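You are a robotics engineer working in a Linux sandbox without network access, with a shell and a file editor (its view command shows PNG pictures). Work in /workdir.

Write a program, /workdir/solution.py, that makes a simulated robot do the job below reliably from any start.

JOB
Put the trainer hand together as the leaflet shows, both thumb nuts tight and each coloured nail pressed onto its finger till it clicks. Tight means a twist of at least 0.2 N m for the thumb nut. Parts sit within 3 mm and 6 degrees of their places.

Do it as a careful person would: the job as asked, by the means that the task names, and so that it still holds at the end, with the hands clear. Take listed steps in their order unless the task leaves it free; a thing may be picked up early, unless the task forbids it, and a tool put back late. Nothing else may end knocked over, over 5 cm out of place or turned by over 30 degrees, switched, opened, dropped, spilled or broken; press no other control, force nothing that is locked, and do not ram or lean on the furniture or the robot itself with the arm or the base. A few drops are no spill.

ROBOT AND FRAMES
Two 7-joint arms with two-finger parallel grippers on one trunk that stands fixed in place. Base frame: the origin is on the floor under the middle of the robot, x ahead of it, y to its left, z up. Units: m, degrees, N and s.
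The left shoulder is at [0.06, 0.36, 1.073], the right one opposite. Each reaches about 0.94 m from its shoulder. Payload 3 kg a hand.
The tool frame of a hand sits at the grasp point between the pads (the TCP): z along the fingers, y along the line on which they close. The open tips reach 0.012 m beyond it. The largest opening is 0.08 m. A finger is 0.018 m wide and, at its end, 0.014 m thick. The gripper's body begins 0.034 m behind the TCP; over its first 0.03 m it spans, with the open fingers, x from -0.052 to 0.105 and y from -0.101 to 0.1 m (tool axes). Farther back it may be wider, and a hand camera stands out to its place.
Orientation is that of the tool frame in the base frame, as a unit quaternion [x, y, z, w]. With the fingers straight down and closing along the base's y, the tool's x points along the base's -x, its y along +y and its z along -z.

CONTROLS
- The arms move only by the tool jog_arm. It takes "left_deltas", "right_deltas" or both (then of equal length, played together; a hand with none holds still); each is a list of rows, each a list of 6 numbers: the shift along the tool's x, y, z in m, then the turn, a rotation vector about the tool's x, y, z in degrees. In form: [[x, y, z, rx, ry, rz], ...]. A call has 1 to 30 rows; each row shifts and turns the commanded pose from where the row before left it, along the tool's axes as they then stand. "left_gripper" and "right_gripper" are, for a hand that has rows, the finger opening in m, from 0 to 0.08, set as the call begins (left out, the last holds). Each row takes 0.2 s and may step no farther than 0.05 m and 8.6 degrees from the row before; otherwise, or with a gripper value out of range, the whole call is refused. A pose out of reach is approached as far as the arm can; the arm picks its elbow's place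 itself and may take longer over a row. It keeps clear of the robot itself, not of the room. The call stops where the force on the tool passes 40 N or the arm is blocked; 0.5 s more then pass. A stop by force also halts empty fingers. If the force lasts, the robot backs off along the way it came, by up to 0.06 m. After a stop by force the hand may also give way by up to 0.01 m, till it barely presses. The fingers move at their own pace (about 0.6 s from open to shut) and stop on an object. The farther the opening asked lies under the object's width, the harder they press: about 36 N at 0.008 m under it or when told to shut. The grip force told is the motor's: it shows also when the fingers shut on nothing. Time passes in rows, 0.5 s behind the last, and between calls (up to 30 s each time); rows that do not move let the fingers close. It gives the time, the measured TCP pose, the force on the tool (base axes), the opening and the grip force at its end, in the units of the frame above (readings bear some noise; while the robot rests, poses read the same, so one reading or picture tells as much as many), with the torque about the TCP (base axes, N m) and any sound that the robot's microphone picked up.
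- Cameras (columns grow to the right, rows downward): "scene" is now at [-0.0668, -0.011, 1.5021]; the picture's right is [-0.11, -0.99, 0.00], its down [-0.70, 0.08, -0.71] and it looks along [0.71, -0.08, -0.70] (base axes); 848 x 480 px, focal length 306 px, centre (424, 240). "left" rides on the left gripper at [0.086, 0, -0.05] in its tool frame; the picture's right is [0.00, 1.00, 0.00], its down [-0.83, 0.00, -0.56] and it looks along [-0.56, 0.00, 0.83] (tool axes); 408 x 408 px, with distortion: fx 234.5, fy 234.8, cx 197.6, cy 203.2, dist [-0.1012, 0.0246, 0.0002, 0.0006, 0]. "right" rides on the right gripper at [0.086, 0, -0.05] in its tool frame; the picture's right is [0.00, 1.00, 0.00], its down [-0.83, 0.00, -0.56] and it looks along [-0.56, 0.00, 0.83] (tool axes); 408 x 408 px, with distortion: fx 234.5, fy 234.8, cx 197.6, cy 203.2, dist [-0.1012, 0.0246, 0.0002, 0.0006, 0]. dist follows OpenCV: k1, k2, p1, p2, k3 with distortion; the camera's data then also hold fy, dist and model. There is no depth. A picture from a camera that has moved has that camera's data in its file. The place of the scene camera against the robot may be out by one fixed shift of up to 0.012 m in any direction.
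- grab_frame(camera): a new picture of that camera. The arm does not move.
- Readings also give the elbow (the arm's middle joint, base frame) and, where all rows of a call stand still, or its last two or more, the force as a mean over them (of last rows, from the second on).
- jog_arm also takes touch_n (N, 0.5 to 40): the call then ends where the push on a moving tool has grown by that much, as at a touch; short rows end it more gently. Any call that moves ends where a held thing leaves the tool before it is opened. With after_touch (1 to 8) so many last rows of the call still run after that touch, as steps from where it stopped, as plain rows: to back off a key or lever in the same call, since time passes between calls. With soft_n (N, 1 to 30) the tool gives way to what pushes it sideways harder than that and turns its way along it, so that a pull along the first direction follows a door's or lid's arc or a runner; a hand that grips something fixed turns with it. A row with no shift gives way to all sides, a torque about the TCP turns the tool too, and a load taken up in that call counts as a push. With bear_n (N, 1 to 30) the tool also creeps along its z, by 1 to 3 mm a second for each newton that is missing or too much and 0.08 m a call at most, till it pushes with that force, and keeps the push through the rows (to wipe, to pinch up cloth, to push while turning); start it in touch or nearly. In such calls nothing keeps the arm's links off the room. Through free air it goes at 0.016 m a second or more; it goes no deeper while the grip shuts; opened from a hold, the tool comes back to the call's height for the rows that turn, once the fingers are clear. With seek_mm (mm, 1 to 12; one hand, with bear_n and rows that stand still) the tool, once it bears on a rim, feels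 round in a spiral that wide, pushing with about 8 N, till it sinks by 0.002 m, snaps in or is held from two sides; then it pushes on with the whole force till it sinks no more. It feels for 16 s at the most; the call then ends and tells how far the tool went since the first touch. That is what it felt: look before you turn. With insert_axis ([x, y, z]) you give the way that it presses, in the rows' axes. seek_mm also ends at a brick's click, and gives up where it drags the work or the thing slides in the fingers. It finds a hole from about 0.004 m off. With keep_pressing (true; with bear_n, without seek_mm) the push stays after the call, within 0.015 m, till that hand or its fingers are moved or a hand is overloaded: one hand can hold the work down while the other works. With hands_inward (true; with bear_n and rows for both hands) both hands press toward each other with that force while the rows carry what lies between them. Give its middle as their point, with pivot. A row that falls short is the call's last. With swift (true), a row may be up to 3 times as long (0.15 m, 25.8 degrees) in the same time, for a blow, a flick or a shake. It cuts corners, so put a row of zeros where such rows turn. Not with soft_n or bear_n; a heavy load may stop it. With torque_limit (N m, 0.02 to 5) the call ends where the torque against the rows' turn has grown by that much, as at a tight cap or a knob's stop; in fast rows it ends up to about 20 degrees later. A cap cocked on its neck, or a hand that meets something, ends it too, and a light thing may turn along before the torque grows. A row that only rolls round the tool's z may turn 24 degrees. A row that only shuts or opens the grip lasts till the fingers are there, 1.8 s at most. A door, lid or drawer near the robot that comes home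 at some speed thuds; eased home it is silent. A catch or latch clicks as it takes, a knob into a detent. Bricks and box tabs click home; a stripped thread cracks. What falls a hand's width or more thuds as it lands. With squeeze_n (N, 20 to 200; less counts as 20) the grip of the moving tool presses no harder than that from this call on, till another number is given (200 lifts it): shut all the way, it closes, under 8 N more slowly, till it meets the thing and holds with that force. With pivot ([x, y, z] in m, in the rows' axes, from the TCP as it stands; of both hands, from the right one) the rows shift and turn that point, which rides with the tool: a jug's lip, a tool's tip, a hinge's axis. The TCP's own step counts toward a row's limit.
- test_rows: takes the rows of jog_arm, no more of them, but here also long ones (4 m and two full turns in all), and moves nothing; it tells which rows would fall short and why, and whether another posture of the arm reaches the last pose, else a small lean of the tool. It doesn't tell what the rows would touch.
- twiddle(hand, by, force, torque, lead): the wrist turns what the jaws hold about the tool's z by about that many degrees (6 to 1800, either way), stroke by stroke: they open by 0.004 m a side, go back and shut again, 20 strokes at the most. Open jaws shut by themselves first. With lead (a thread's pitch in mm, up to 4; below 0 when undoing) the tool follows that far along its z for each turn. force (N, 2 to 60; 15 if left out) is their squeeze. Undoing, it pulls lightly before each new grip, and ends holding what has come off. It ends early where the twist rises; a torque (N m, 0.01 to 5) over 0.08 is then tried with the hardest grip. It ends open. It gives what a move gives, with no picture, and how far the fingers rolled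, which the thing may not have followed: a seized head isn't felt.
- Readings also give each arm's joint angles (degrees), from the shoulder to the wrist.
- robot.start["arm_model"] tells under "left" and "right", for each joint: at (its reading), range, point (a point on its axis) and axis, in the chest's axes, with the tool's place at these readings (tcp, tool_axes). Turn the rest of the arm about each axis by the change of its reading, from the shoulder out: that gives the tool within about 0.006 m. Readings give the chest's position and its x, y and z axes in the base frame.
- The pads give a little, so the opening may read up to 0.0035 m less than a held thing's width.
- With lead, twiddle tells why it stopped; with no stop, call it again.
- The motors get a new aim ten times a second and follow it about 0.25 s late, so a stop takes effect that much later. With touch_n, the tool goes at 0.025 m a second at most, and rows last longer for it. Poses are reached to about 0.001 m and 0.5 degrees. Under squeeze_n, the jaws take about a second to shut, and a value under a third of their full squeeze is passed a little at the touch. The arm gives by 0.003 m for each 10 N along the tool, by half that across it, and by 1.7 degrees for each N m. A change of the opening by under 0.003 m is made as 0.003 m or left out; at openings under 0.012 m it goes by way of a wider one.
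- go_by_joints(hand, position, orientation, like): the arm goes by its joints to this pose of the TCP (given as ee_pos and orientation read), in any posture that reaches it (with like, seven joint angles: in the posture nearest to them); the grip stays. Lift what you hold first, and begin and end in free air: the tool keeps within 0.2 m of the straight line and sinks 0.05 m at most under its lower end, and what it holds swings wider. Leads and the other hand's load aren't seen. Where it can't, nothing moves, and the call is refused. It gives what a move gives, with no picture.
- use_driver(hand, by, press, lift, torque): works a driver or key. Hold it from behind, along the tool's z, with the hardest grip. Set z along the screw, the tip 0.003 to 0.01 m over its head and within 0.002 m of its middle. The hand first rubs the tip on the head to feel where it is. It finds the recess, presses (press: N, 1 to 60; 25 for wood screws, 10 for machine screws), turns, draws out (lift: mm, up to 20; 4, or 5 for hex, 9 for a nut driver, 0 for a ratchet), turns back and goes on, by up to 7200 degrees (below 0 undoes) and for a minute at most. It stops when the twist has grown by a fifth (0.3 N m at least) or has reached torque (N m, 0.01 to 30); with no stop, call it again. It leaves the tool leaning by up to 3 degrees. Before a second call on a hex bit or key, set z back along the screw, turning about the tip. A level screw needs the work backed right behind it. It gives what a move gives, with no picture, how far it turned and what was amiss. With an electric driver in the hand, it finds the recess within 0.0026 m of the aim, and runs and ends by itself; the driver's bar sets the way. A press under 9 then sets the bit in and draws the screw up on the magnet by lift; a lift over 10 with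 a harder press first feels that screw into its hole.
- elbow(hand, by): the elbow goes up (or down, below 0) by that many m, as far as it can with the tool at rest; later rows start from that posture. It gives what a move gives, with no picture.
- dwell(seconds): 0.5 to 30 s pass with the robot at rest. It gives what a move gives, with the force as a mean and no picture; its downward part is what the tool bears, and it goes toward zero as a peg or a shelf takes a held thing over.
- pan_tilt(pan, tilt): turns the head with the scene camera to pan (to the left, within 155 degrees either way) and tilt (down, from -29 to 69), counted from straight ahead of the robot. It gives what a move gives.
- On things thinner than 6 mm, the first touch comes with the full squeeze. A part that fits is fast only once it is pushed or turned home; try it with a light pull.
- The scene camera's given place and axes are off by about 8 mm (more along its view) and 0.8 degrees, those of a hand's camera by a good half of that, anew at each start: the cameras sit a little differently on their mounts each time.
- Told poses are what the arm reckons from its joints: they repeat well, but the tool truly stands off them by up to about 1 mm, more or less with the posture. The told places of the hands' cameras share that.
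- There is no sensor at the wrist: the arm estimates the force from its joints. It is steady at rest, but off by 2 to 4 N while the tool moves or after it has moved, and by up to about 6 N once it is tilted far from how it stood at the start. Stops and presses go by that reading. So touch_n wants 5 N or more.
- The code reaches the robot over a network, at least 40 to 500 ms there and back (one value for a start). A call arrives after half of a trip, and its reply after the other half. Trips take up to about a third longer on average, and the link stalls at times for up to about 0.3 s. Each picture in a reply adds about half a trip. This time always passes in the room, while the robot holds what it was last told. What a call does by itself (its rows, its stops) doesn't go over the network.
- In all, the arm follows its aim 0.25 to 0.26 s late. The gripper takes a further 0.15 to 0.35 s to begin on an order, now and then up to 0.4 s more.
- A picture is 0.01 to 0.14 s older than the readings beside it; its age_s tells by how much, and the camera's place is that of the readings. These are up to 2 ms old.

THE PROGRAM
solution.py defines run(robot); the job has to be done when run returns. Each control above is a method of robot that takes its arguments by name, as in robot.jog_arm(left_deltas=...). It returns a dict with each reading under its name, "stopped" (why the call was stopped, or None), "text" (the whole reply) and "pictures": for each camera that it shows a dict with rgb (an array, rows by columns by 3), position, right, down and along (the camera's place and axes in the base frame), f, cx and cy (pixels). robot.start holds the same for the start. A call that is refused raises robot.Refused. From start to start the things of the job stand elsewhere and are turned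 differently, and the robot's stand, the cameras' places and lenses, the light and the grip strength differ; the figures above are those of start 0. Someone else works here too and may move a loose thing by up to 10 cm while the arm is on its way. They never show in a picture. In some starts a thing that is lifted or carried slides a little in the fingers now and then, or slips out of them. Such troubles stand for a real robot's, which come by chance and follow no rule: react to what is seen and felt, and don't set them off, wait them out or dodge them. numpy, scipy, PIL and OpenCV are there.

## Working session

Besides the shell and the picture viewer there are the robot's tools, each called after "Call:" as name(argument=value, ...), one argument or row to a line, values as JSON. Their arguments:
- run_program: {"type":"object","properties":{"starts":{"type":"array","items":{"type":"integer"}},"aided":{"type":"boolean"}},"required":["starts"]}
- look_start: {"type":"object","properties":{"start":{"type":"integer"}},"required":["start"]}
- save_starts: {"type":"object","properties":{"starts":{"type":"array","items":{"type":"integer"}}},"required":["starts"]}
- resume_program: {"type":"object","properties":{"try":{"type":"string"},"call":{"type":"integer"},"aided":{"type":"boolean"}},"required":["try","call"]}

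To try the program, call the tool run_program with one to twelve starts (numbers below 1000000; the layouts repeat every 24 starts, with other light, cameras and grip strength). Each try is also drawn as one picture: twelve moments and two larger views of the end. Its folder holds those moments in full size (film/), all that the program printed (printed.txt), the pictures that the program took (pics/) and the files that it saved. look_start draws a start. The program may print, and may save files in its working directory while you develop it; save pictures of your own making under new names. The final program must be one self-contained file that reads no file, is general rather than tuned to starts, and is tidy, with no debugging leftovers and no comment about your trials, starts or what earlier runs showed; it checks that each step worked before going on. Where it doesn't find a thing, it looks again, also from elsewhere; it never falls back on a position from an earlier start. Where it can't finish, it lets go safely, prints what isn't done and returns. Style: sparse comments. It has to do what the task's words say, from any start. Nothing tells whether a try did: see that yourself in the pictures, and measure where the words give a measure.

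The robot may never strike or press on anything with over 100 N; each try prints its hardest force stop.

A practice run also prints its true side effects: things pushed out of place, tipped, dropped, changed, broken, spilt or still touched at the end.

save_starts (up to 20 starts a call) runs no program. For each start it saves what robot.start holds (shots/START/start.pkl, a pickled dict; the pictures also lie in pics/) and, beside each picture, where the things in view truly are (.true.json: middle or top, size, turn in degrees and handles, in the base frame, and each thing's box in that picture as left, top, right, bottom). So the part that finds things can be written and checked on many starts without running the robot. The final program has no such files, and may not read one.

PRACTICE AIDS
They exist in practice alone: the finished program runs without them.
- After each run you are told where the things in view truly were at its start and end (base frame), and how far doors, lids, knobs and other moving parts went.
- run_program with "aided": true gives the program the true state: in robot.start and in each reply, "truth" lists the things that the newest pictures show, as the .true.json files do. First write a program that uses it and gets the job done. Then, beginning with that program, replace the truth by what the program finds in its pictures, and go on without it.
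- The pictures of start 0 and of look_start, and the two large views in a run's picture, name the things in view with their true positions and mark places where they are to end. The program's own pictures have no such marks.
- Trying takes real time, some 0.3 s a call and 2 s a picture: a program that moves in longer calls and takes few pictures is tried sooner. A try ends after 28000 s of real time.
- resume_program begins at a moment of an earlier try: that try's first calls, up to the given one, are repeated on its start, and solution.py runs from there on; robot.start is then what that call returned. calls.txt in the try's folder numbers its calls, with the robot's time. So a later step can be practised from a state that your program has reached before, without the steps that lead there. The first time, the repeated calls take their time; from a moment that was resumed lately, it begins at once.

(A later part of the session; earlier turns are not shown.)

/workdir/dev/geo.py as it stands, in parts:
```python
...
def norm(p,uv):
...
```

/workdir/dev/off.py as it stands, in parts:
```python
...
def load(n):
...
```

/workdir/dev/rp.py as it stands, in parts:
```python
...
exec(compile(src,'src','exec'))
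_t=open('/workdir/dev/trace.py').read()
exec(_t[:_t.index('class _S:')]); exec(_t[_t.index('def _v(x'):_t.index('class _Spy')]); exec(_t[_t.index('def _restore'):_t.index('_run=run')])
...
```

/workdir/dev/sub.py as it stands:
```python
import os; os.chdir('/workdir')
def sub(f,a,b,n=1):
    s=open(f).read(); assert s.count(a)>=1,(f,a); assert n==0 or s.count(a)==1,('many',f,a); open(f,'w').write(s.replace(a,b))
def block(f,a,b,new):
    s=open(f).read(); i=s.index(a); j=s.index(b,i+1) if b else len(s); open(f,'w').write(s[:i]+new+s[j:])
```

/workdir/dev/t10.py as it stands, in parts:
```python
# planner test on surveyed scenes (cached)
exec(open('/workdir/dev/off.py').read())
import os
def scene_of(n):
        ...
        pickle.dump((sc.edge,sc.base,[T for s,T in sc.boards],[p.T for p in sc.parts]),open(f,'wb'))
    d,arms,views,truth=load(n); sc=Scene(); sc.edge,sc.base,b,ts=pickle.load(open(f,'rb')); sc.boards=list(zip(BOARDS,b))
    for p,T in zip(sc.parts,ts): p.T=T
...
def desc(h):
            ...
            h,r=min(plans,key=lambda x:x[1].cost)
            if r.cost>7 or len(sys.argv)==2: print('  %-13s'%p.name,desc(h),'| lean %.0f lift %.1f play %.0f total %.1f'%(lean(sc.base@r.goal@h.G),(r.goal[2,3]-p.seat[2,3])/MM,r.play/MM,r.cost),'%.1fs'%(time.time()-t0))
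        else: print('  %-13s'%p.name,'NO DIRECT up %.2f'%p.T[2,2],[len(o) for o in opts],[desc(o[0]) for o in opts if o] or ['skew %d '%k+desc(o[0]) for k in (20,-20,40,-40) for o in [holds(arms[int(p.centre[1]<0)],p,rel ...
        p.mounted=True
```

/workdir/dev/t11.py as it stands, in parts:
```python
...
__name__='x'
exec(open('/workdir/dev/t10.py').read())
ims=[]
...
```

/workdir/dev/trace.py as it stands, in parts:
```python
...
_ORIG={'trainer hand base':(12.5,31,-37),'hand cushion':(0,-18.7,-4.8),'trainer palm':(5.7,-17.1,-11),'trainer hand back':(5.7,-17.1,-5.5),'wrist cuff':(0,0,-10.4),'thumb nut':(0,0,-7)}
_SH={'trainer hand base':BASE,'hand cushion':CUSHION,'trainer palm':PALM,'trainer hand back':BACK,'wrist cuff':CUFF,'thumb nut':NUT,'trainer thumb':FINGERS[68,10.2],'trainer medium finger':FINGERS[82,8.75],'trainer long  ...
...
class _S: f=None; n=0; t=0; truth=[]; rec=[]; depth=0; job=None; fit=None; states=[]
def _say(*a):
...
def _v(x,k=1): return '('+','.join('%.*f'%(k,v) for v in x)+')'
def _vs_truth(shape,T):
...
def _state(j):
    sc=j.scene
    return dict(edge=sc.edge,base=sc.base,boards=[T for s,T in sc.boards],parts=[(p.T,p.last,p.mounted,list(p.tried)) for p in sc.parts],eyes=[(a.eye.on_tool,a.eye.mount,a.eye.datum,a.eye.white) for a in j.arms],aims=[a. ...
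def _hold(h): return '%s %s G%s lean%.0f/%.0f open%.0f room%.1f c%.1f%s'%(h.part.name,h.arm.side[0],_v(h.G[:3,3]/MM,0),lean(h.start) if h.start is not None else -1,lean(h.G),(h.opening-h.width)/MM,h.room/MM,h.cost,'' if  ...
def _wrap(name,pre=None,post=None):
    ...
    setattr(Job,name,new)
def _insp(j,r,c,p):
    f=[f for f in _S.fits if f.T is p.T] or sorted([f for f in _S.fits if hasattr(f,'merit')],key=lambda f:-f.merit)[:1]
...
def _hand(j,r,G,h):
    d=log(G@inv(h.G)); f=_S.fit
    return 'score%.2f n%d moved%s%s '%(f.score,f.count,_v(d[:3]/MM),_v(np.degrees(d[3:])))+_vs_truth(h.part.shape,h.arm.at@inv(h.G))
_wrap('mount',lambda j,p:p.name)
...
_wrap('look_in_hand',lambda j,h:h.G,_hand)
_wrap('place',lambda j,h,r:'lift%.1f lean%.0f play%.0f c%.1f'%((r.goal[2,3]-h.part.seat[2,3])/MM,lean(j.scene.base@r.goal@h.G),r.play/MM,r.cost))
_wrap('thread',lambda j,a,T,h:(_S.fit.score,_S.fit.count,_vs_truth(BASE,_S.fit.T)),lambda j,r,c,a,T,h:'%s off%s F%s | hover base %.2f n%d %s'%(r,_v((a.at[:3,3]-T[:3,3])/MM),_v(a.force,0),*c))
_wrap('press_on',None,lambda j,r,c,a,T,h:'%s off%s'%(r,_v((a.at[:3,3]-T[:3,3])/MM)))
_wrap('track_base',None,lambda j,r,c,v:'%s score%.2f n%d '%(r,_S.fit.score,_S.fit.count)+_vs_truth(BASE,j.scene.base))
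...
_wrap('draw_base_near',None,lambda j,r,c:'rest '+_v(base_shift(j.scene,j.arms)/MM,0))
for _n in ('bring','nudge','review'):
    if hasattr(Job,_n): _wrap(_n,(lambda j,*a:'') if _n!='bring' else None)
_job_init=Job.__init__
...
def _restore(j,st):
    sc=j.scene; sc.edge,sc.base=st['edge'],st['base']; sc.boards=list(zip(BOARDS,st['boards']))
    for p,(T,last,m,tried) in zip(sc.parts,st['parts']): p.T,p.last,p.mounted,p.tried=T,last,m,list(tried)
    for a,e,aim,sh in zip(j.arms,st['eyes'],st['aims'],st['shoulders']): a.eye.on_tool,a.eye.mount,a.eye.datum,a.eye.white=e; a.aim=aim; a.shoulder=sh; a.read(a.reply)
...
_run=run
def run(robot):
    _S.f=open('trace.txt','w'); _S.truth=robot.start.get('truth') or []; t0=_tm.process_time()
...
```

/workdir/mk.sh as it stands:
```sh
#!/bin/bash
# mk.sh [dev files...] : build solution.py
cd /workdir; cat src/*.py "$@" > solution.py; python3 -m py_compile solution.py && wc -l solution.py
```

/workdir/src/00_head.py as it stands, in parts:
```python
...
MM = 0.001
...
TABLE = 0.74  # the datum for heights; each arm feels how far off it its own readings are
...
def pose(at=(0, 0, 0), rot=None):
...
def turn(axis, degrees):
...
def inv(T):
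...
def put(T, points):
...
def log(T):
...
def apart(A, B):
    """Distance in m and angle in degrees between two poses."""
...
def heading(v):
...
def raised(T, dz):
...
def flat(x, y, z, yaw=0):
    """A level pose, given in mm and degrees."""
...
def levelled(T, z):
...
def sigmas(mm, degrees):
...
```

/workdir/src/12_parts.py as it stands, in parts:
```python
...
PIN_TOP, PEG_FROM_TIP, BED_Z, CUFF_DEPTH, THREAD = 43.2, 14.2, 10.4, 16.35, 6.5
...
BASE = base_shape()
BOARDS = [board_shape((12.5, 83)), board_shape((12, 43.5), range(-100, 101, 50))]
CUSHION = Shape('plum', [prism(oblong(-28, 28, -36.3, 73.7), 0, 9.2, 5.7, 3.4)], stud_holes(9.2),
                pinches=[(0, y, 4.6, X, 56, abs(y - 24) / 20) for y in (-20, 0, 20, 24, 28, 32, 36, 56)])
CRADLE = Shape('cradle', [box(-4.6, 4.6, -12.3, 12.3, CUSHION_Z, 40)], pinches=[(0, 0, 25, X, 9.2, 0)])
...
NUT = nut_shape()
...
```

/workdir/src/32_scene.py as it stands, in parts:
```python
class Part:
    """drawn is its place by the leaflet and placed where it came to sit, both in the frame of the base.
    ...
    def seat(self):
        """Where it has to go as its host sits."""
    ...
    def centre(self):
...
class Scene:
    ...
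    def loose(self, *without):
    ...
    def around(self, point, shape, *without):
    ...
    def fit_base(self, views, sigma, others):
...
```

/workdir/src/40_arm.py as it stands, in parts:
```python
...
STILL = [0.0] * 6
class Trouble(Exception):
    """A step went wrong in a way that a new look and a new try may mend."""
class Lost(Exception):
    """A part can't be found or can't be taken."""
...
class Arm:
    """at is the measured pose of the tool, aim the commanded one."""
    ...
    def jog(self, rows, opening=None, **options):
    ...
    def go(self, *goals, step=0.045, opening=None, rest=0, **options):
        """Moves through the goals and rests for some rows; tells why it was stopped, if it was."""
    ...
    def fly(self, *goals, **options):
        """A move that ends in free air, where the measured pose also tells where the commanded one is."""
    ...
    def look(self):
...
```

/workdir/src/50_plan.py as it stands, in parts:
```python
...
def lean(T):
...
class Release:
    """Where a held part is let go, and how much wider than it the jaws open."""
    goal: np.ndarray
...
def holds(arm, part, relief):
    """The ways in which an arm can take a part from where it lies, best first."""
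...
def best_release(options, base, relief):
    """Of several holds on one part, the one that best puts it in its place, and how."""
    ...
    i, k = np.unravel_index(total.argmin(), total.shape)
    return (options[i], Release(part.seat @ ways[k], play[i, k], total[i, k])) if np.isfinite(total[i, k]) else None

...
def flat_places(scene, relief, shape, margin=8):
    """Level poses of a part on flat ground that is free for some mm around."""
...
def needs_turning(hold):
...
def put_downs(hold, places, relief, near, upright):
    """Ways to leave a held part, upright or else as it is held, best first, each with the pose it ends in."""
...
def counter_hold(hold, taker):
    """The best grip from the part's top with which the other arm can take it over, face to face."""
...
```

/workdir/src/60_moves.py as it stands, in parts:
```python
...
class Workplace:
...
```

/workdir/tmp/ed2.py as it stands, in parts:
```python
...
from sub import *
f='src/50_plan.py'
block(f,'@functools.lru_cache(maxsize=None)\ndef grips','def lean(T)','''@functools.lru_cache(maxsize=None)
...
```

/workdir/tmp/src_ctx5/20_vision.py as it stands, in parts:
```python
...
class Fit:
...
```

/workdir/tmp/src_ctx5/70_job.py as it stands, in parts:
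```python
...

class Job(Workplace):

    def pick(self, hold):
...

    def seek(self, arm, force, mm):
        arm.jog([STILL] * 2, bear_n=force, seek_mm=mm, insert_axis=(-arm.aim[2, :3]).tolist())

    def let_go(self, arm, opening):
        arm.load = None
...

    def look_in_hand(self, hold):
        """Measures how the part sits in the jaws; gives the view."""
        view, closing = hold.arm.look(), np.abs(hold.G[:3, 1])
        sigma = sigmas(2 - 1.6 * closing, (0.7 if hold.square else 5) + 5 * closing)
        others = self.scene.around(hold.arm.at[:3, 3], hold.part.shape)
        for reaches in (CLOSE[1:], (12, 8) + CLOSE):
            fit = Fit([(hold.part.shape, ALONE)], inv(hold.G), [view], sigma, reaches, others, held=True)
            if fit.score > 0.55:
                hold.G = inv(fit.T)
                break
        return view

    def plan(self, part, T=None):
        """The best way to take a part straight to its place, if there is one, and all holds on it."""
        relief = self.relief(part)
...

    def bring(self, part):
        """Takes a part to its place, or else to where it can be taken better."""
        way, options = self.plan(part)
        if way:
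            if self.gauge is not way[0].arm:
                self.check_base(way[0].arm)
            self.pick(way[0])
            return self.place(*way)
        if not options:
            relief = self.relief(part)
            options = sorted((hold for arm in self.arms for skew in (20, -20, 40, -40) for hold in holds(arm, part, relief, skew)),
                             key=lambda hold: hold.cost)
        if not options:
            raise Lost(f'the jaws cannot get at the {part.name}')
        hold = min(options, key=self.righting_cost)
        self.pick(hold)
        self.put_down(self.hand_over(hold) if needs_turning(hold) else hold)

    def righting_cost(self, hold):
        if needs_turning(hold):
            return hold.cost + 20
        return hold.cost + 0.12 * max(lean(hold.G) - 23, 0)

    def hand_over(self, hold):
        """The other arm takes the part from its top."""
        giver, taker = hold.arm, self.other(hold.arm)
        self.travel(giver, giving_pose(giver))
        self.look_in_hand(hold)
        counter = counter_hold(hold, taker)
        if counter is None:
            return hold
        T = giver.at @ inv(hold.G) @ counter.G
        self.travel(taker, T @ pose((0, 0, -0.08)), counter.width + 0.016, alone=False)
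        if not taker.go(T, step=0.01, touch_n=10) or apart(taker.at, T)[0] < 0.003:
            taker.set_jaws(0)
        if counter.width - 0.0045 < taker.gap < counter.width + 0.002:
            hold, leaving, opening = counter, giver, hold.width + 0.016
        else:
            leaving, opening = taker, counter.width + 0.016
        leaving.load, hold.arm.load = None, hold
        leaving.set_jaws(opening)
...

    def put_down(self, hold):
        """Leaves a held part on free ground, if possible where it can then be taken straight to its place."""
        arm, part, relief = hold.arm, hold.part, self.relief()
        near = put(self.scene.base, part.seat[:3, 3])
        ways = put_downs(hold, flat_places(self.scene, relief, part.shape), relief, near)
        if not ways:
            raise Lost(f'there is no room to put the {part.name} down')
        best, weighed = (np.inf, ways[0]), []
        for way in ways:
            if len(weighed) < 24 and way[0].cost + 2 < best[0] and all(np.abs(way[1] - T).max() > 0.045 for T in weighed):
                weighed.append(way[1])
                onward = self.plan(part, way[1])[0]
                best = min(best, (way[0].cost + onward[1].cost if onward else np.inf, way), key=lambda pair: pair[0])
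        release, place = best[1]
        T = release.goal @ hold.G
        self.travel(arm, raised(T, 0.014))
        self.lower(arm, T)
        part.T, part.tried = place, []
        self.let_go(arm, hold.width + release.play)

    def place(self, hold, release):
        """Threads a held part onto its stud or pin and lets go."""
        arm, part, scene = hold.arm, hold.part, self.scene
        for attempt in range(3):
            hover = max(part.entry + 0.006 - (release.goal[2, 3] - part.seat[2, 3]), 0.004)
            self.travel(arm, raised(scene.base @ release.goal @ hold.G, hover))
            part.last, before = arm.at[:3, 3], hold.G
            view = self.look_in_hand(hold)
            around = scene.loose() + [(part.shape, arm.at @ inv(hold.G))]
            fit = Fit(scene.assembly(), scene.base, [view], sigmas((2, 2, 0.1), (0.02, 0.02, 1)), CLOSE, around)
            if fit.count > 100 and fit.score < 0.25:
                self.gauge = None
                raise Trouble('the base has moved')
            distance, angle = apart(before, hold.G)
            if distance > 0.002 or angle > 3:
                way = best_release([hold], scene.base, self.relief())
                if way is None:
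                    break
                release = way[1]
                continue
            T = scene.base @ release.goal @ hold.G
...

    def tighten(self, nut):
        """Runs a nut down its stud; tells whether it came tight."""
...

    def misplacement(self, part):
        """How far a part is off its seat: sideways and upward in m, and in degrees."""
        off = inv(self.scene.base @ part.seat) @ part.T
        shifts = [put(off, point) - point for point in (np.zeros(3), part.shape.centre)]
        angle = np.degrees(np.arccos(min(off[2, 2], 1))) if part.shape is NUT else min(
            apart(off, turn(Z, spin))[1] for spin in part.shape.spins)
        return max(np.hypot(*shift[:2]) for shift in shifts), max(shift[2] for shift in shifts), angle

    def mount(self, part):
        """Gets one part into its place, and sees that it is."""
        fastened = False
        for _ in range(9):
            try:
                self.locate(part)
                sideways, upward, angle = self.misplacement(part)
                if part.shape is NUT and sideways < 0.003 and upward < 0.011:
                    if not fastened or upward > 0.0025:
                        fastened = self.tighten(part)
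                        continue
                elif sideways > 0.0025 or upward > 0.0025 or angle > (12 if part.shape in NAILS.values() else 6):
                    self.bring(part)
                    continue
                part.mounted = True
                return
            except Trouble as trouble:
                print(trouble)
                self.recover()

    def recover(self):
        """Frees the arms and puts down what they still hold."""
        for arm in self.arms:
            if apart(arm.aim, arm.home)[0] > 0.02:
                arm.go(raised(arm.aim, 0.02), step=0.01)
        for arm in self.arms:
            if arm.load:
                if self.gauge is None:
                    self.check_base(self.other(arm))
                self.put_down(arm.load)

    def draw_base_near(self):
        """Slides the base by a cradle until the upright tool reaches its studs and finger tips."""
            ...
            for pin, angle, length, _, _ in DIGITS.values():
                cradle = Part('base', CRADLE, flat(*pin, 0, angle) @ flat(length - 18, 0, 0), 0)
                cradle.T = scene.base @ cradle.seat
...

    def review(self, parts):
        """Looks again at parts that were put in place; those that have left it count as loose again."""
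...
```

```bash
cd /workdir && cat > tmp/ed3.py <<'EOF'
import sys; sys.path.insert(0,'/workdir/dev')
from sub import *
sub('src/50_plan.py',"Release(part.seat @ ways[k], play[i, k], total[i, k])","Release(ways[k], play[i, k], total[i, k])")
sub('src/50_plan.py','''"""Where a held part is let go, and how much wider than it the jaws open."""''','''"""Where a held part is let go (seen from its seat, if it goes there), and how much wider than it the jaws open."""''')
f='src/70_job.py'
sub(f,'''class Job(Workplace):
''','''# Where to feel for a pin or peg that was missed, in mm along and across the finger.
PIN_SPOTS = [(0, 0), (0, 0), (1.6, 0), (-1.6, 0), (0, 1.6), (0, -1.6)]
PEG_SPOTS = [(0, 0)] + [tuple(radius * turn(Z, first + angle)[:2, 0]) for radius, first in ((1.7, 0), (2.9, 30))
                        for angle in (0, 180, 60, 240, 120, 300)]


class Job(Workplace):
''')
block(f,'    def seek(self','    def let_go','''    def press(self, arm, force, free, floor):
        """Presses straight down, step by step, until something clicks or the force is reached."""
        clicks = arm.clicks
        for _ in range(18):
            lack = force - (arm.force[2] - free)
            if arm.clicks > clicks or lack < 1 or arm.at[2, 3] < floor:
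                return
            if arm.go(raised(arm.aim, -np.clip(lack / 3000, 0.0008, 0.0025)), rest=2):
                return

''')
block(f,'    def look_in_hand','    def plan(','''    def look_in_hand(self, hold):
        """Measures how the part sits in the jaws; gives the view."""
        view, shape, closing = hold.arm.look(), hold.part.shape, np.abs(hold.G[:3, 1])
        others, best = self.scene.around(hold.arm.at[:3, 3], shape), None
        for mm, reaches in ((0.9, CLOSE[1:]), (2.5, CLOSE), (5, (12, 8) + CLOSE)):
            sigma = sigmas(mm - (mm - 0.4) * closing, (0.7 if hold.square else 5) + 5 * closing)
            fit = Fit([(shape, ALONE)], inv(hold.G), [view], sigma, reaches, others, put(hold.G, 0.008 * Z), held=True)
            if best is None or fit.score > best.score + 0.06:
                best = fit
        if best.score > 0.5:
            hold.G = inv(best.T)
        return view

''')
block(f,'    def bring(','    def hand_over','''    def bring(self, part):
        """Takes a part to its place, or else makes it easier to take."""
        scene, relief = self.scene, self.relief(part)
        way, options = self.plan(part)
        nudge = None if way else roll_over(scene, self.arms, part, relief)
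        if len(part.tried) > 2 or not (nudge or options):
            nudge = draw_clear(scene, self.arms, part, relief) or nudge
        if nudge:
            self.nudge(part, nudge)
        elif way:
            self.get_bearings(way[0].arm, part)
            self.pick(way[0])
            self.place(*way)
        elif options:
            hold = self.best_to_right(options)
            self.pick(hold)
            self.put_down(self.hand_over(hold) if needs_turning(hold) else hold)
        else:
            raise Lost(f'the jaws cannot get at the {part.name}')

    def get_bearings(self, arm, part):
        """Measures where a part has to go with the camera of the arm that brings it."""
        if part.is_nail:
            try:
                self.review(part.host, arm)
            finally:
                part.host.mounted = True
        if self.gauge is not arm:
            self.check_base(arm)

    def nudge(self, part, nudge):
        arm = nudge.arm
        self.travel(arm, raised(nudge.start, 0.012), 0)
        arm.go(raised(nudge.start, -0.003), step=0.002, touch_n=5)
        arm.go(pose(nudge.shift) @ arm.aim, step=0.003, bear_n=5)
        part.T, part.tried = nudge.result, []
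        arm.fly(raised(arm.aim, 0.025))

    def best_to_right(self, options):
        """The hold from which a part is best turned upright."""
        options = sorted(options, key=lambda hold: hold.cost + (20 if needs_turning(hold) else 0.12 * max(lean(hold.G) - 23, 0)))
        weighed = set()
        for hold in options:
            kind = (hold.arm.side, *np.round(hold.G[:2, 3] / 0.004), *np.round(hold.G[:2, 0] * 2))
            if kind not in weighed and (not needs_turning(hold) or counter_hold(hold, self.other(hold.arm))):
                return hold
            weighed.add(kind)
        return options[0]

''')
block(f,'    def put_down(','    def tighten','''    def put_down(self, hold):
        """Leaves a held part on free ground, if possible where it can then be taken straight to its place."""
        arm, part, scene, relief = hold.arm, hold.part, self.scene, self.relief()
        near = put(scene.base, part.seat[:3, 3])
        for upright, margin in ((True, 8), (False, 20), (False, 8)):
            ways = put_downs(hold, flat_places(scene, relief, part.shape, margin), relief, near, upright)
            if ways:
                break
        else:
            raise Trouble(f'there is no room to put the {part.name} down')
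        best, weighed = (np.inf, ways[0]), []
        for way in ways if upright else []:
            if len(weighed) < 24 and way[0].cost + 2 < best[0] and all(np.abs(way[1] - T).max() > 0.045 for T in weighed):
                weighed.append(way[1])
                onward = self.plan(part, way[1])[0]
                best = min(best, (way[0].cost + onward[1].cost if onward else np.inf, way), key=lambda pair: pair[0])
        release, place = best[1]
        T = release.goal @ hold.G
        self.travel(arm, raised(T, 0.014))
        self.lower(arm, T)
        part.T, part.tried = place, []
        self.let_go(arm, hold.width + release.play)

    def place(self, hold, release):
        """Puts a held part onto its stud, pin or peg and lets go."""
        arm, part, scene = hold.arm, hold.part, self.scene
        spots = list(PIN_SPOTS) if part.is_finger else [(0, 0)] * 2
        for _ in range(len(spots) + 3):
            hover = max(part.entry + 0.006 - release.goal[2, 3], 0.004)
            self.travel(arm, raised(scene.base @ part.seat @ release.goal @ hold.G, hover))
            part.last, before = arm.at[:3, 3], hold.G
            view = self.look_in_hand(hold)
            fit = scene.fit_base([view], sigmas((2, 2, 0.1), (0.02, 0.02, 1)), scene.loose() + [(part.shape, arm.at @ inv(hold.G))])
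            if fit.count > 100 and fit.score < 0.25:
                self.gauge = None
                raise Trouble('the base has moved')
            distance, angle = apart(before, hold.G)
            if distance > 0.002 or angle > 3:
                way = best_release([hold], scene.base, self.relief())
                if way is None:
                    break
                release = way[1]
                continue
            T = scene.base @ part.seat @ flat(*spots.pop(0), 0) @ release.goal @ hold.G
            arm.fly(raised(T, hover))
            if self.press_on(hold) if part.is_nail else self.thread(hold, T, hover):
                part.T = scene.base @ raised(part.seat, THREAD * MM * (part.shape is NUT))
                return self.let_go(arm, hold.width + release.play)
            arm.go(raised(T, hover), step=0.005)
            if not spots:
                break
        self.put_down(hold)

    def thread(self, hold, T, hover):
        """Lowers a held part; tells whether its hole has found the stud or pin."""
        arm, free = hold.arm, hold.arm.force[2]
        short = self.lower(arm, T)
        if hold.part.is_finger:
            return max(short, arm.at[2, 3] - T[2, 3]) < 0.0012
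        if short > 0.002:
            arm.jog([STILL] * 2, bear_n=8, seek_mm=4, insert_axis=(-arm.aim[2, :3]).tolist())
            self.ease(arm, free, max(T[2, 3] - arm.at[2, 3], 0.0007))
        return arm.at[2, 3] < T[2, 3] + max(hover - 0.010, 0.0025)

    def press_on(self, hold):
        """Feels for the peg with a held nail and presses it on; tells whether it sits on the peg."""
        arm, nail = hold.arm, hold.part
        poses = [self.scene.base @ nail.seat @ flat(x, y, 0) @ hold.G for x, y in PEG_SPOTS]
        clicks, floor, heights = arm.clicks, poses[0][2, 3] - 0.004, []
        arm.go(raised(poses[0], 0.0065), rest=3)
        free = arm.force[2]

        def feel(T):
            arm.go(raised(arm.aim, T[2, 3] + 0.0065 - arm.aim[2, 3]), raised(T, 0.0065), raised(T, 0.002), step=0.005, rest=2)
            self.press(arm, 6, free, floor)
            return arm.at[2, 3] + 0.000285 * (arm.force[2] - free)

        for T in poses:
            heights.append(feel(T))
            if T is poses[0] and arm.clicks == clicks:
                self.press(arm, 16, free, floor)
            if arm.clicks > clicks:
                break
            if len(heights) > 2 and min(heights) < np.median(heights) - 0.0009:
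                if np.argmin(heights) < len(heights) - 1:
                    feel(poses[np.argmin(heights)])
                if arm.clicks == clicks:
                    self.press(arm, 26, free, floor)
                break
        else:
            return False
        nail.fast = arm.clicks > clicks
        arm.go(raised(arm.aim, max(arm.at[2, 3] - arm.aim[2, 3], 0) * 1.5), rest=2)
        return True

    def press_home(self, nail):
        """Presses on a nail that lies on its peg with the shut jaws; tells whether it clicked."""
        touch = wipe(self.arms, nail, np.zeros(3), nail.T, self.relief(nail))
        if touch is None:
            return False
        arm, clicks = touch.arm, touch.arm.clicks
        self.travel(arm, raised(touch.start, 0.012), 0)
        arm.go(raised(touch.start, 0.003), rest=3)
        self.press(arm, 32, arm.force[2], touch.start[2, 3] - 0.008)
        arm.go(raised(touch.start, 0.025), step=0.01)
        return arm.clicks > clicks

''')
block(f,'    def misplacement','    def draw_base_near','''    def misplacement(self, part):
        """How far a part is off its seat: sideways and upward in m, and in degrees."""
        off = inv(self.scene.base @ part.seat) @ part.T
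        shifts = [put(off, k * part.shape.centre) - k * part.shape.centre for k in range(3 if part.is_finger else 2)]
        angle = np.degrees(np.arccos(min(off[2, 2], 1))) if part.shape is NUT else min(
            apart(off, turn(Z, spin))[1] for spin in part.shape.spins)
        return max(np.hypot(*shift[:2]) for shift in shifts[:2]), max(shift[2] for shift in shifts), angle

    def is_on(self, part):
        """Whether a part sits on its stud, pin or peg, though it may not be fast yet."""
        if part.shape is NUT:
            limits = 0.0035, 0.011, 40
        elif part.is_nail:
            limits = (0.005, 0.006, 30) if part.fast else (0.0025, 0.005, 15)
        else:
            limits = 0.0045, 0.003, 7
        return bool(np.all(np.less(self.misplacement(part), limits)))

    def settle(self, part):
        part.placed, part.mounted = levelled(inv(self.scene.base) @ part.T, part.drawn[2, 3]), True

    def review(self, part, arm=None):
        """Measures a mounted part anew; it counts as loose again if it has left its place."""
        part.mounted, part.T = False, self.scene.base @ part.placed
        if self.inspect(part, arm) and self.is_on(part):
            self.settle(part)

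    def mount(self, part):
        """Gets one part into its place, and sees that it is."""
        pressed = False
        for _ in range(10):
            try:
                self.locate(part)
                if not self.is_on(part) or (pressed and not part.fast):
                    part.fast = pressed = False
                    self.bring(part)
                elif part.shape is NUT and not (part.fast and self.misplacement(part)[1] < 0.003):
                    part.fast = self.tighten(part)
                elif part.is_nail and not part.fast:
                    part.fast, pressed = self.press_home(part), True
                else:
                    return self.settle(part)
            except Trouble as trouble:
                print(trouble)
                self.recover()

    def recover(self, tries=3):
        """Frees the arms and puts down what they still hold."""
        try:
            for arm in self.arms:
                if apart(arm.aim, arm.home)[0] > 0.02:
                    arm.go(raised(arm.aim, 0.02), step=0.01)
            for arm in self.arms:
                if arm.load and self.gauge is None:
                    self.check_base(self.other(arm))
                if arm.load:
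                    self.put_down(arm.load)
        except Trouble:
            if tries == 1:
                raise
            self.recover(tries - 1)

''')
sub(f,"Part('base', CRADLE, flat(*pin, 0, angle) @ flat(length - 18, 0, 0), 0)","Part('base', CRADLE, flat(*pin, 0, angle) @ flat(length - 18, 0, 0))")
block(f,'    def review(self, parts)','def run(robot)','''    def do_step(self, parts):
        """Mounts the parts of one of the leaflet's steps; tells whether all are in place."""
        for _ in range(3):
            for part in parts:
                try:
                    if not part.mounted:
                        self.mount(part)
                except Lost as loss:
                    print(loss)
            for part in parts:
                try:
                    if part.mounted and (part.is_finger or part.is_nail):
                        self.review(part)
                except Trouble as trouble:
                    print(trouble)
                    self.recover()
            if all(part.mounted for part in parts):
                return True
        return False

    def assemble(self):
        self.survey()
        self.draw_base_near()
        for step in self.scene.steps:
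            if not self.do_step(step):
                return

    def leave(self):
        """Sets down what is still held and takes both hands away."""
        for arm in self.arms:
            try:
                if arm.load:
                    opening = arm.load.width + 0.008
                    self.lower(arm, raised(arm.aim, TABLE - arm.aim[2, 3]), step=0.005)
                    self.let_go(arm, opening)
                self.travel(arm, arm.home, alone=False)
            except Trouble as trouble:
                print(trouble)
                arm.go(raised(arm.aim, 0.08), step=0.02)


''')

f='dev/trace.py'
sub(f,"boards=[T for s,T in sc.boards],parts=[(p.T,p.last,p.mounted,list(p.tried)) for p in sc.parts]","boards=[sc.boards[b] for b in BOARDS],parts=[(p.T,p.last,p.mounted,list(p.tried),p.placed,p.fast) for p in sc.parts]")
sub(f,"sc.boards=list(zip(BOARDS,st['boards']))","sc.boards=dict(zip(BOARDS,st['boards']))")
sub(f,"for p,(T,last,m,tried) in zip(sc.parts,st['parts']): p.T,p.last,p.mounted,p.tried=T,last,m,list(tried)","for p,(T,last,m,tried,*r) in zip(sc.parts,st['parts']):\n        p.T,p.last,p.mounted,p.tried=T,last,m,list(tried)\n        if r: p.placed,p.fast=r")
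sub(f,"def _insp(j,r,c,p):","def _insp(j,r,c,p,*a):")
sub(f,"""    d=log(G@inv(h.G)); f=_S.fit
    return 'score%.2f n%d moved%s%s '%(f.score,f.count,""","""    d=log(G@inv(h.G)); f=_S.fits[0]
    return 'score%s n%d moved%s%s '%('/'.join('%.2f'%g.score for g in _S.fits),f.count,""")
sub(f,"((r.goal[2,3]-h.part.seat[2,3])/MM,lean(j.scene.base@r.goal@h.G)","(r.goal[2,3]/MM,lean(j.scene.base@h.part.seat@r.goal@h.G)")
sub(f,"""lambda j,a,T,h:(_S.fit.score,_S.fit.count,_vs_truth(BASE,_S.fit.T)),lambda j,r,c,a,T,h:'%s off%s F%s | hover base %.2f n%d %s'%(r,_v((a.at[:3,3]-T[:3,3])/MM),_v(a.force,0),*c))""",
"""lambda j,a,T,h:(_S.fit.score,_S.fit.count,_aim(j,a,T)),lambda j,r,c,a,T,h:'%s off%s F%s | hover base %.2f n%d %s'%(r,_v((a.arm.at[:3,3]-T[:3,3])/MM),_v(a.arm.force,0),*c))""")
sub(f,"""_wrap('press_on',None,lambda j,r,c,a,T,h:'%s off%s'%(r,_v((a.at[:3,3]-T[:3,3])/MM)))""",
"""def _tp(t):
    extra=-90 if ('finger' in t['name'] or t['name']=='trainer thumb' or 'nail' in t['name']) else 0
    return pose(t['centre'])@turn(Z,t['yaw']+extra)@flat(*_ORIG[t['name']])
def _true(shape,near):
    ts=[t for t in _S.truth if _SH.get(t['name']) is shape]
    return min(ts,key=lambda t:np.linalg.norm(near-t['centre'])) if ts else None
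def _aim(j,h,T):
    # true miss (seat frame) if the tool goes to T, from the truth in the last picture
    p=h.part; seat=j.scene.base@p.seat; mid=put(seat,p.shape.centre); t=_true(p.shape,mid); host=p.host.shape if p.host else BASE; u=_true(host,mid)
    if t is None or u is None or _S.looked is None: return ''
    goal=_tp(u)@inv(p.host.drawn if p.host else ALONE)@p.drawn
    now=_tp(t)[:3,3]+T[:3,3]-_S.looked[h.arm.side]
    return 'miss'+_v((seat[:3,:3].T@(now-goal[:3,3]))[:2]/MM)
_S.looked={}
_look=Arm.look
def _lk(a): _S.looked[a.side]=a.at[:3,3].copy(); return _look(a)
Arm.look=_lk
_wrap('press_on',lambda j,h:(_S.fit.score,_S.fit.count,_aim(j,h,j.scene.base@h.part.seat@h.G)),lambda j,r,c,h:'%s fast=%s off%s F%s | hover base %.2f n%d %s'%(r,h.part.fast,_v(put(inv(j.scene.base@h.part.seat),(h.arm.at@inv(h.G))[:3,3])/MM),_v(h.arm.force,0),*c))
def _pr(j,r,c,a,force,free,floor):
    o=put(inv(j.scene.base@a.load.part.seat),(a.at@inv(a.load.G))[:3,3])/MM if a.load else (a.at[:3,3]-(0,0,floor))/MM
    return 'to%d at%s F%.1f h%.1f'%(force,_v(o),a.force[2]-free,o[2]+.285*(a.force[2]-free))
_wrap('press',None,_pr)
_wrap('press_home',None,lambda j,r,c,n:str(r))
_wrap('nudge',lambda j,p,n:'%s %s shift%s lean%.0f c%.1f'%(p.name,n.arm.side[0],_v(n.shift/MM,0),lean(n.start),n.cost))""")
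sub(f,"""for _n in ('bring','nudge','review'):
    if hasattr(Job,_n): _wrap(_n,(lambda j,*a:'') if _n!='bring' else None)""","""_wrap('bring'); _wrap('review')""")
f='dev/t10.py'
sub(f,"[T for s,T in sc.boards]","[sc.boards[b] for b in BOARDS]")
sub(f,"sc.boards=list(zip(BOARDS,b))","sc.boards=dict(zip(BOARDS,b))")
sub(f,"lean(sc.base@r.goal@h.G),(r.goal[2,3]-p.seat[2,3])/MM","lean(sc.base@p.seat@r.goal@h.G),r.goal[2,3]/MM")
sub(f,""" or ['skew %d '%k+desc(o[0]) for k in (20,-20,40,-40) for o in [holds(arms[int(p.centre[1]<0)],p,rel,k)] if o])""",""",[(n.shift/MM).round() if n else None for n in (roll_over(sc,arms,p,rel),None if any(opts) else draw_clear(sc,arms,p,rel))],'%.1fs'%(time.time()-t0))""")
sub(f,"if r.cost>7 or","if r.cost>10 or")
EOF
python3 tmp/ed3.py && ./mk.sh dev/trace.py && time python3 dev/t10.py 2>&1 | cut -c1-210
```

```text
2098 solution.py
== 0 shift [-50.  25.] stud stretch [np.float64(0.691), np.float64(0.737)] 0.2s
  cushion       NO DIRECT up 1.00 [0, 0] [] [None, array([  0., -12.,   0.])] 0.7s
  palm          l G(0,47,17) lean 30 roll 0 play 12 room 4.8 c6.5 | lean 30 lift 12.0 play 6 total 15.1 0.1s
  thumb         NO DIRECT up 1.00 [0, 1500] ['r G(32,0,14) lean 0 roll 0 play 12 room 8.7 c0.3'] [None, None] 0.4s
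  back          l G(0,42,14) lean 30 roll 0 play 12 room 3.9 c7.7 | lean 30 lift 0.5 play 6 total 11.0 0.1s
  rear nut      l G(4,4,18) lean 30 roll 0 play 12 room 2.4 c3.2 | lean 30 lift 6.5 play 6 total 13.6 0.3s
  purple nail   NO DIRECT up 1.00 [0, 1500] ['r G(2,0,9) lean 0 roll 0 play 12 room 8.6 c0.3'] [None, None] 0.3s
== 2 shift [-95.  50.] stud stretch [np.float64(0.645), np.float64(0.695)] 0.1s
  ring finger   NO DIRECT up -0.10 [3, 283] ['l G(11,-9,7) lean 37 roll -90 play 4 room 0.3 c14.8', 'r G(39,-11,7) lean 6 roll 90 play 12 room 1.7 c3.0'] [None, None] 0.1s
== 3 shift [-110.   15.] stud stretch [np.float64(0.629), np.float64(0.68)] 0.2s
  cushion       l G(0,27,16) lean 8 roll 0 play 12 room 2.5 c3.9 | lean 8 lift 12.0 play 6 total 10.4 0.1s
  ring finger   NO DIRECT up 0.02 [0, 92] ['r G(54,-10,7) lean 8 roll 90 play 4 room 2.1 c6.6'] [None, None] 0.2s
== 5 shift [-35.  40.] stud stretch [np.float64(0.666), np.float64(0.707)] 0.2s
  cushion       l G(0,27,16) lean 8 roll 0 play 12 room 2.8 c4.8 | lean 7 lift 12.0 play 6 total 11.3 0.1s
  ring finger   NO DIRECT up 1.00 [0, 0] [] [None, array([-11.,  -5.,   0.])] 0.8s
== 7 shift [-60.  20.] stud stretch [np.float64(0.649), np.float64(0.695)] 0.1s
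  ring finger   r G(32,0,22) lean 0 roll 0 play 12 room 1.8 c8.1 | lean 8 lift 3.5 play 6 total 10.9 0.2s
  cuff          NO DIRECT up -1.00 [102, 5] ['l G(0,-0,3) lean 1 roll 0 play 12 room 3.6 c0.7', 'r G(0,-7,3) lean 37 roll 0 play 12 room 1.1 c8.7'] [None, None] 0.1s
== 8 shift [-70. -20.] stud stretch [np.float64(0.642), np.float64(0.697)] 0.1s
  cushion       l G(0,21,16) lean 15 roll 0 play 7 room 0.8 c7.3 | lean 15 lift 16.0 play 6 total 15.2 0.1s
  index finger  r G(39,0,21) lean 0 roll 0 play 12 room 1.3 c7.9 | lean 8 lift 3.5 play 6 total 10.0 0.3s
  ring finger   NO DIRECT up 0.96 [0, 0] [] [None, None] 1.0s
== 10 shift [-105.   45.] stud stretch [np.float64(0.647), np.float64(0.696)] 0.1s
  middle finger NO DIRECT up -0.91 [0, 468] ['r G(38,2,0) lean 7 roll -16 play 12 room 2.9 c7.8'] [None, None] 0.3s
  ring finger   r G(30,0,19) lean 30 roll 0 play 12 room 4.5 c10.5 | lean 18 lift 5.0 play 6 total 17.2 0.1s
  rear nut      l G(-5,1,18) lean 30 roll 0 play 12 room 2.4 c6.7 | lean 30 lift 6.5 play 6 total 16.8 0.1s
== 14 shift [-75.  45.] stud stretch [np.float64(0.613), np.float64(0.664)] 0.2s
  cushion       l G(0,33,16) lean 15 roll 0 play 7 room 6.2 c7.3 | lean 15 lift 16.0 play 6 total 15.1 0.1s
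  little finger NO DIRECT up -0.99 [0, 333] ['r G(30,0,-2) lean 5 roll 0 play 12 room 2.9 c1.3'] [None, None] 0.1s
  index finger  r G(32,0,22) lean 0 roll 0 play 12 room 1.8 c8.6 | lean 8 lift 3.5 play 6 total 12.9 0.2s
== 16 shift [-70.  15.] stud stretch [np.float64(0.648), np.float64(0.696)] 0.2s
  cushion       l G(0,27,16) lean 8 roll 0 play 12 room 3.3 c4.6 | lean 7 lift 12.0 play 6 total 11.0 0.1s
  little finger NO DIRECT up -0.99 [0, 191] ['r G(25,0,-2) lean 3 roll 0 play 12 room 2.9 c1.7'] [None, None] 0.1s
  ring finger   NO DIRECT up -1.00 [0, 166] ['r G(39,0,-3) lean 1 roll 0 play 12 room 2.5 c3.2'] [None, None] 0.3s
== 17 shift [-85. -70.] stud stretch [np.float64(0.583), np.float64(0.536)] 0.2s
  thumb         NO DIRECT up -0.89 [0, 0] [] [None, array([-25.,  -1.,   0.])] 1.5s
  ring finger   NO DIRECT up -0.99 [0, 17] ['r G(27,0,1) lean 31 roll 0 play 12 room 1.6 c8.7'] [None, None] 0.1s
== 19 shift [-60. -25.] stud stretch [np.float64(0.67), np.float64(0.645)] 0.1s
  cushion       l G(0,35,16) lean 8 roll 0 play 12 room 7.7 c5.1 | lean 8 lift 12.0 play 6 total 10.6 0.1s
  little finger NO DIRECT up -0.99 [0, 61] ['r G(34,0,-2) lean 7 roll 0 play 12 room 2.1 c1.9'] [None, None] 0.1s
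  middle finger NO DIRECT up -1.00 [0, 378] ['r G(46,0,-3) lean 2 roll 0 play 12 room 2.5 c1.9'] [None, None] 0.4s
  ring finger   NO DIRECT up -0.99 [0, 305] ['r G(43,0,-2) lean 9 roll 0 play 12 room 2.4 c2.1'] [None, None] 0.2s
  cuff          NO DIRECT up -1.00 [94, 57] ['l G(0,-0,5) lean 1 roll 0 play 12 room 2.3 c0.7', 'r G(0,0,5) lean 1 roll 0 play 12 room 2.3 c0.9'] [None, None] 0.1s
== 23 shift [-100.   10.] stud stretch [np.float64(0.598), np.float64(0.579)] 0.2s
  cushion       l G(0,34,16) lean 8 roll 0 play 12 room 8.2 c5.3 | lean 7 lift 12.0 play 6 total 10.4 0.1s
  index finger  NO DIRECT up 1.00 [0, 217] ['r G(47,0,16) lean 8 roll 0 play 12 room 3.1 c1.4'] [None, None] 0.3s
  red nail      r G(1,-2,13) lean 11 roll 8 play 12 room 8.1 c9.2 | lean 11 lift 0.0 play 6 total 15.3 0.2s
real	1m12.486s
user	1m23.509s
sys	0m0.445s
```

```bash
cd /workdir && cat > dev/x2.py <<'EOF'
def _exp(j):
    j.survey(); sc=j.scene
    real=sc.base; sc.base=real
    for p in sc.parts:
        if not (p.is_finger or p.shape is CUSHION): continue
        def ok():
            sc.base=pose(base_shift(sc,j.arms))@real
            try: return j.plan(p)[0]
            finally: sc.base=real
        def easy(): return p.T is not None and p.T[2,2]>.95 and any(h.square for h in j.plan(p)[1])
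        if easy(): continue
        _say('PART',p.name)
        for k in range(5):
            try:
                j.locate(p)
                if easy(): break
                j.bring(p)
            except (Trouble,Lost) as e:
                _say('EXC',e); j.recover()
                if isinstance(e,Lost): break
    p=sc.steps[2][4]
    if not _S.wipes: return
    for p,angle in ((p,90),(p,0),(sc.steps[6][2],90),(sc.steps[5][0],0)):
        j.locate(p); rel=j.relief(p)
        for a in (angle,angle+180):
            shift=.02*turn(Z,heading(p.T[:3,0])+a)[:3,0]
            n=is_clear(sc,rel,p,shift) and wipe(j.arms,p,shift,pose(shift)@p.T,rel)
            if n: j.nudge(p,n); j.locate(p); break
Job.assemble=_exp
_S.wipes=True
_nudge=Job.nudge
def _n2(j,p,n):
    go=Arm.go
    def spy(a,*g,**k):
        r=go(a,*g,**k)
        if 'touch_n' in k or 'bear_n' in k: _say('   went',_v((a.at[:3,3]-n.start[:3,3])/MM),'F',_v(a.force,0))
        return r
    Arm.go=spy
    try: _nudge(j,p,n)
    finally: Arm.go=go
Job.nudge=_n2
EOF
./mk.sh dev/trace.py dev/x2.py
```

```text
2139 solution.py
```

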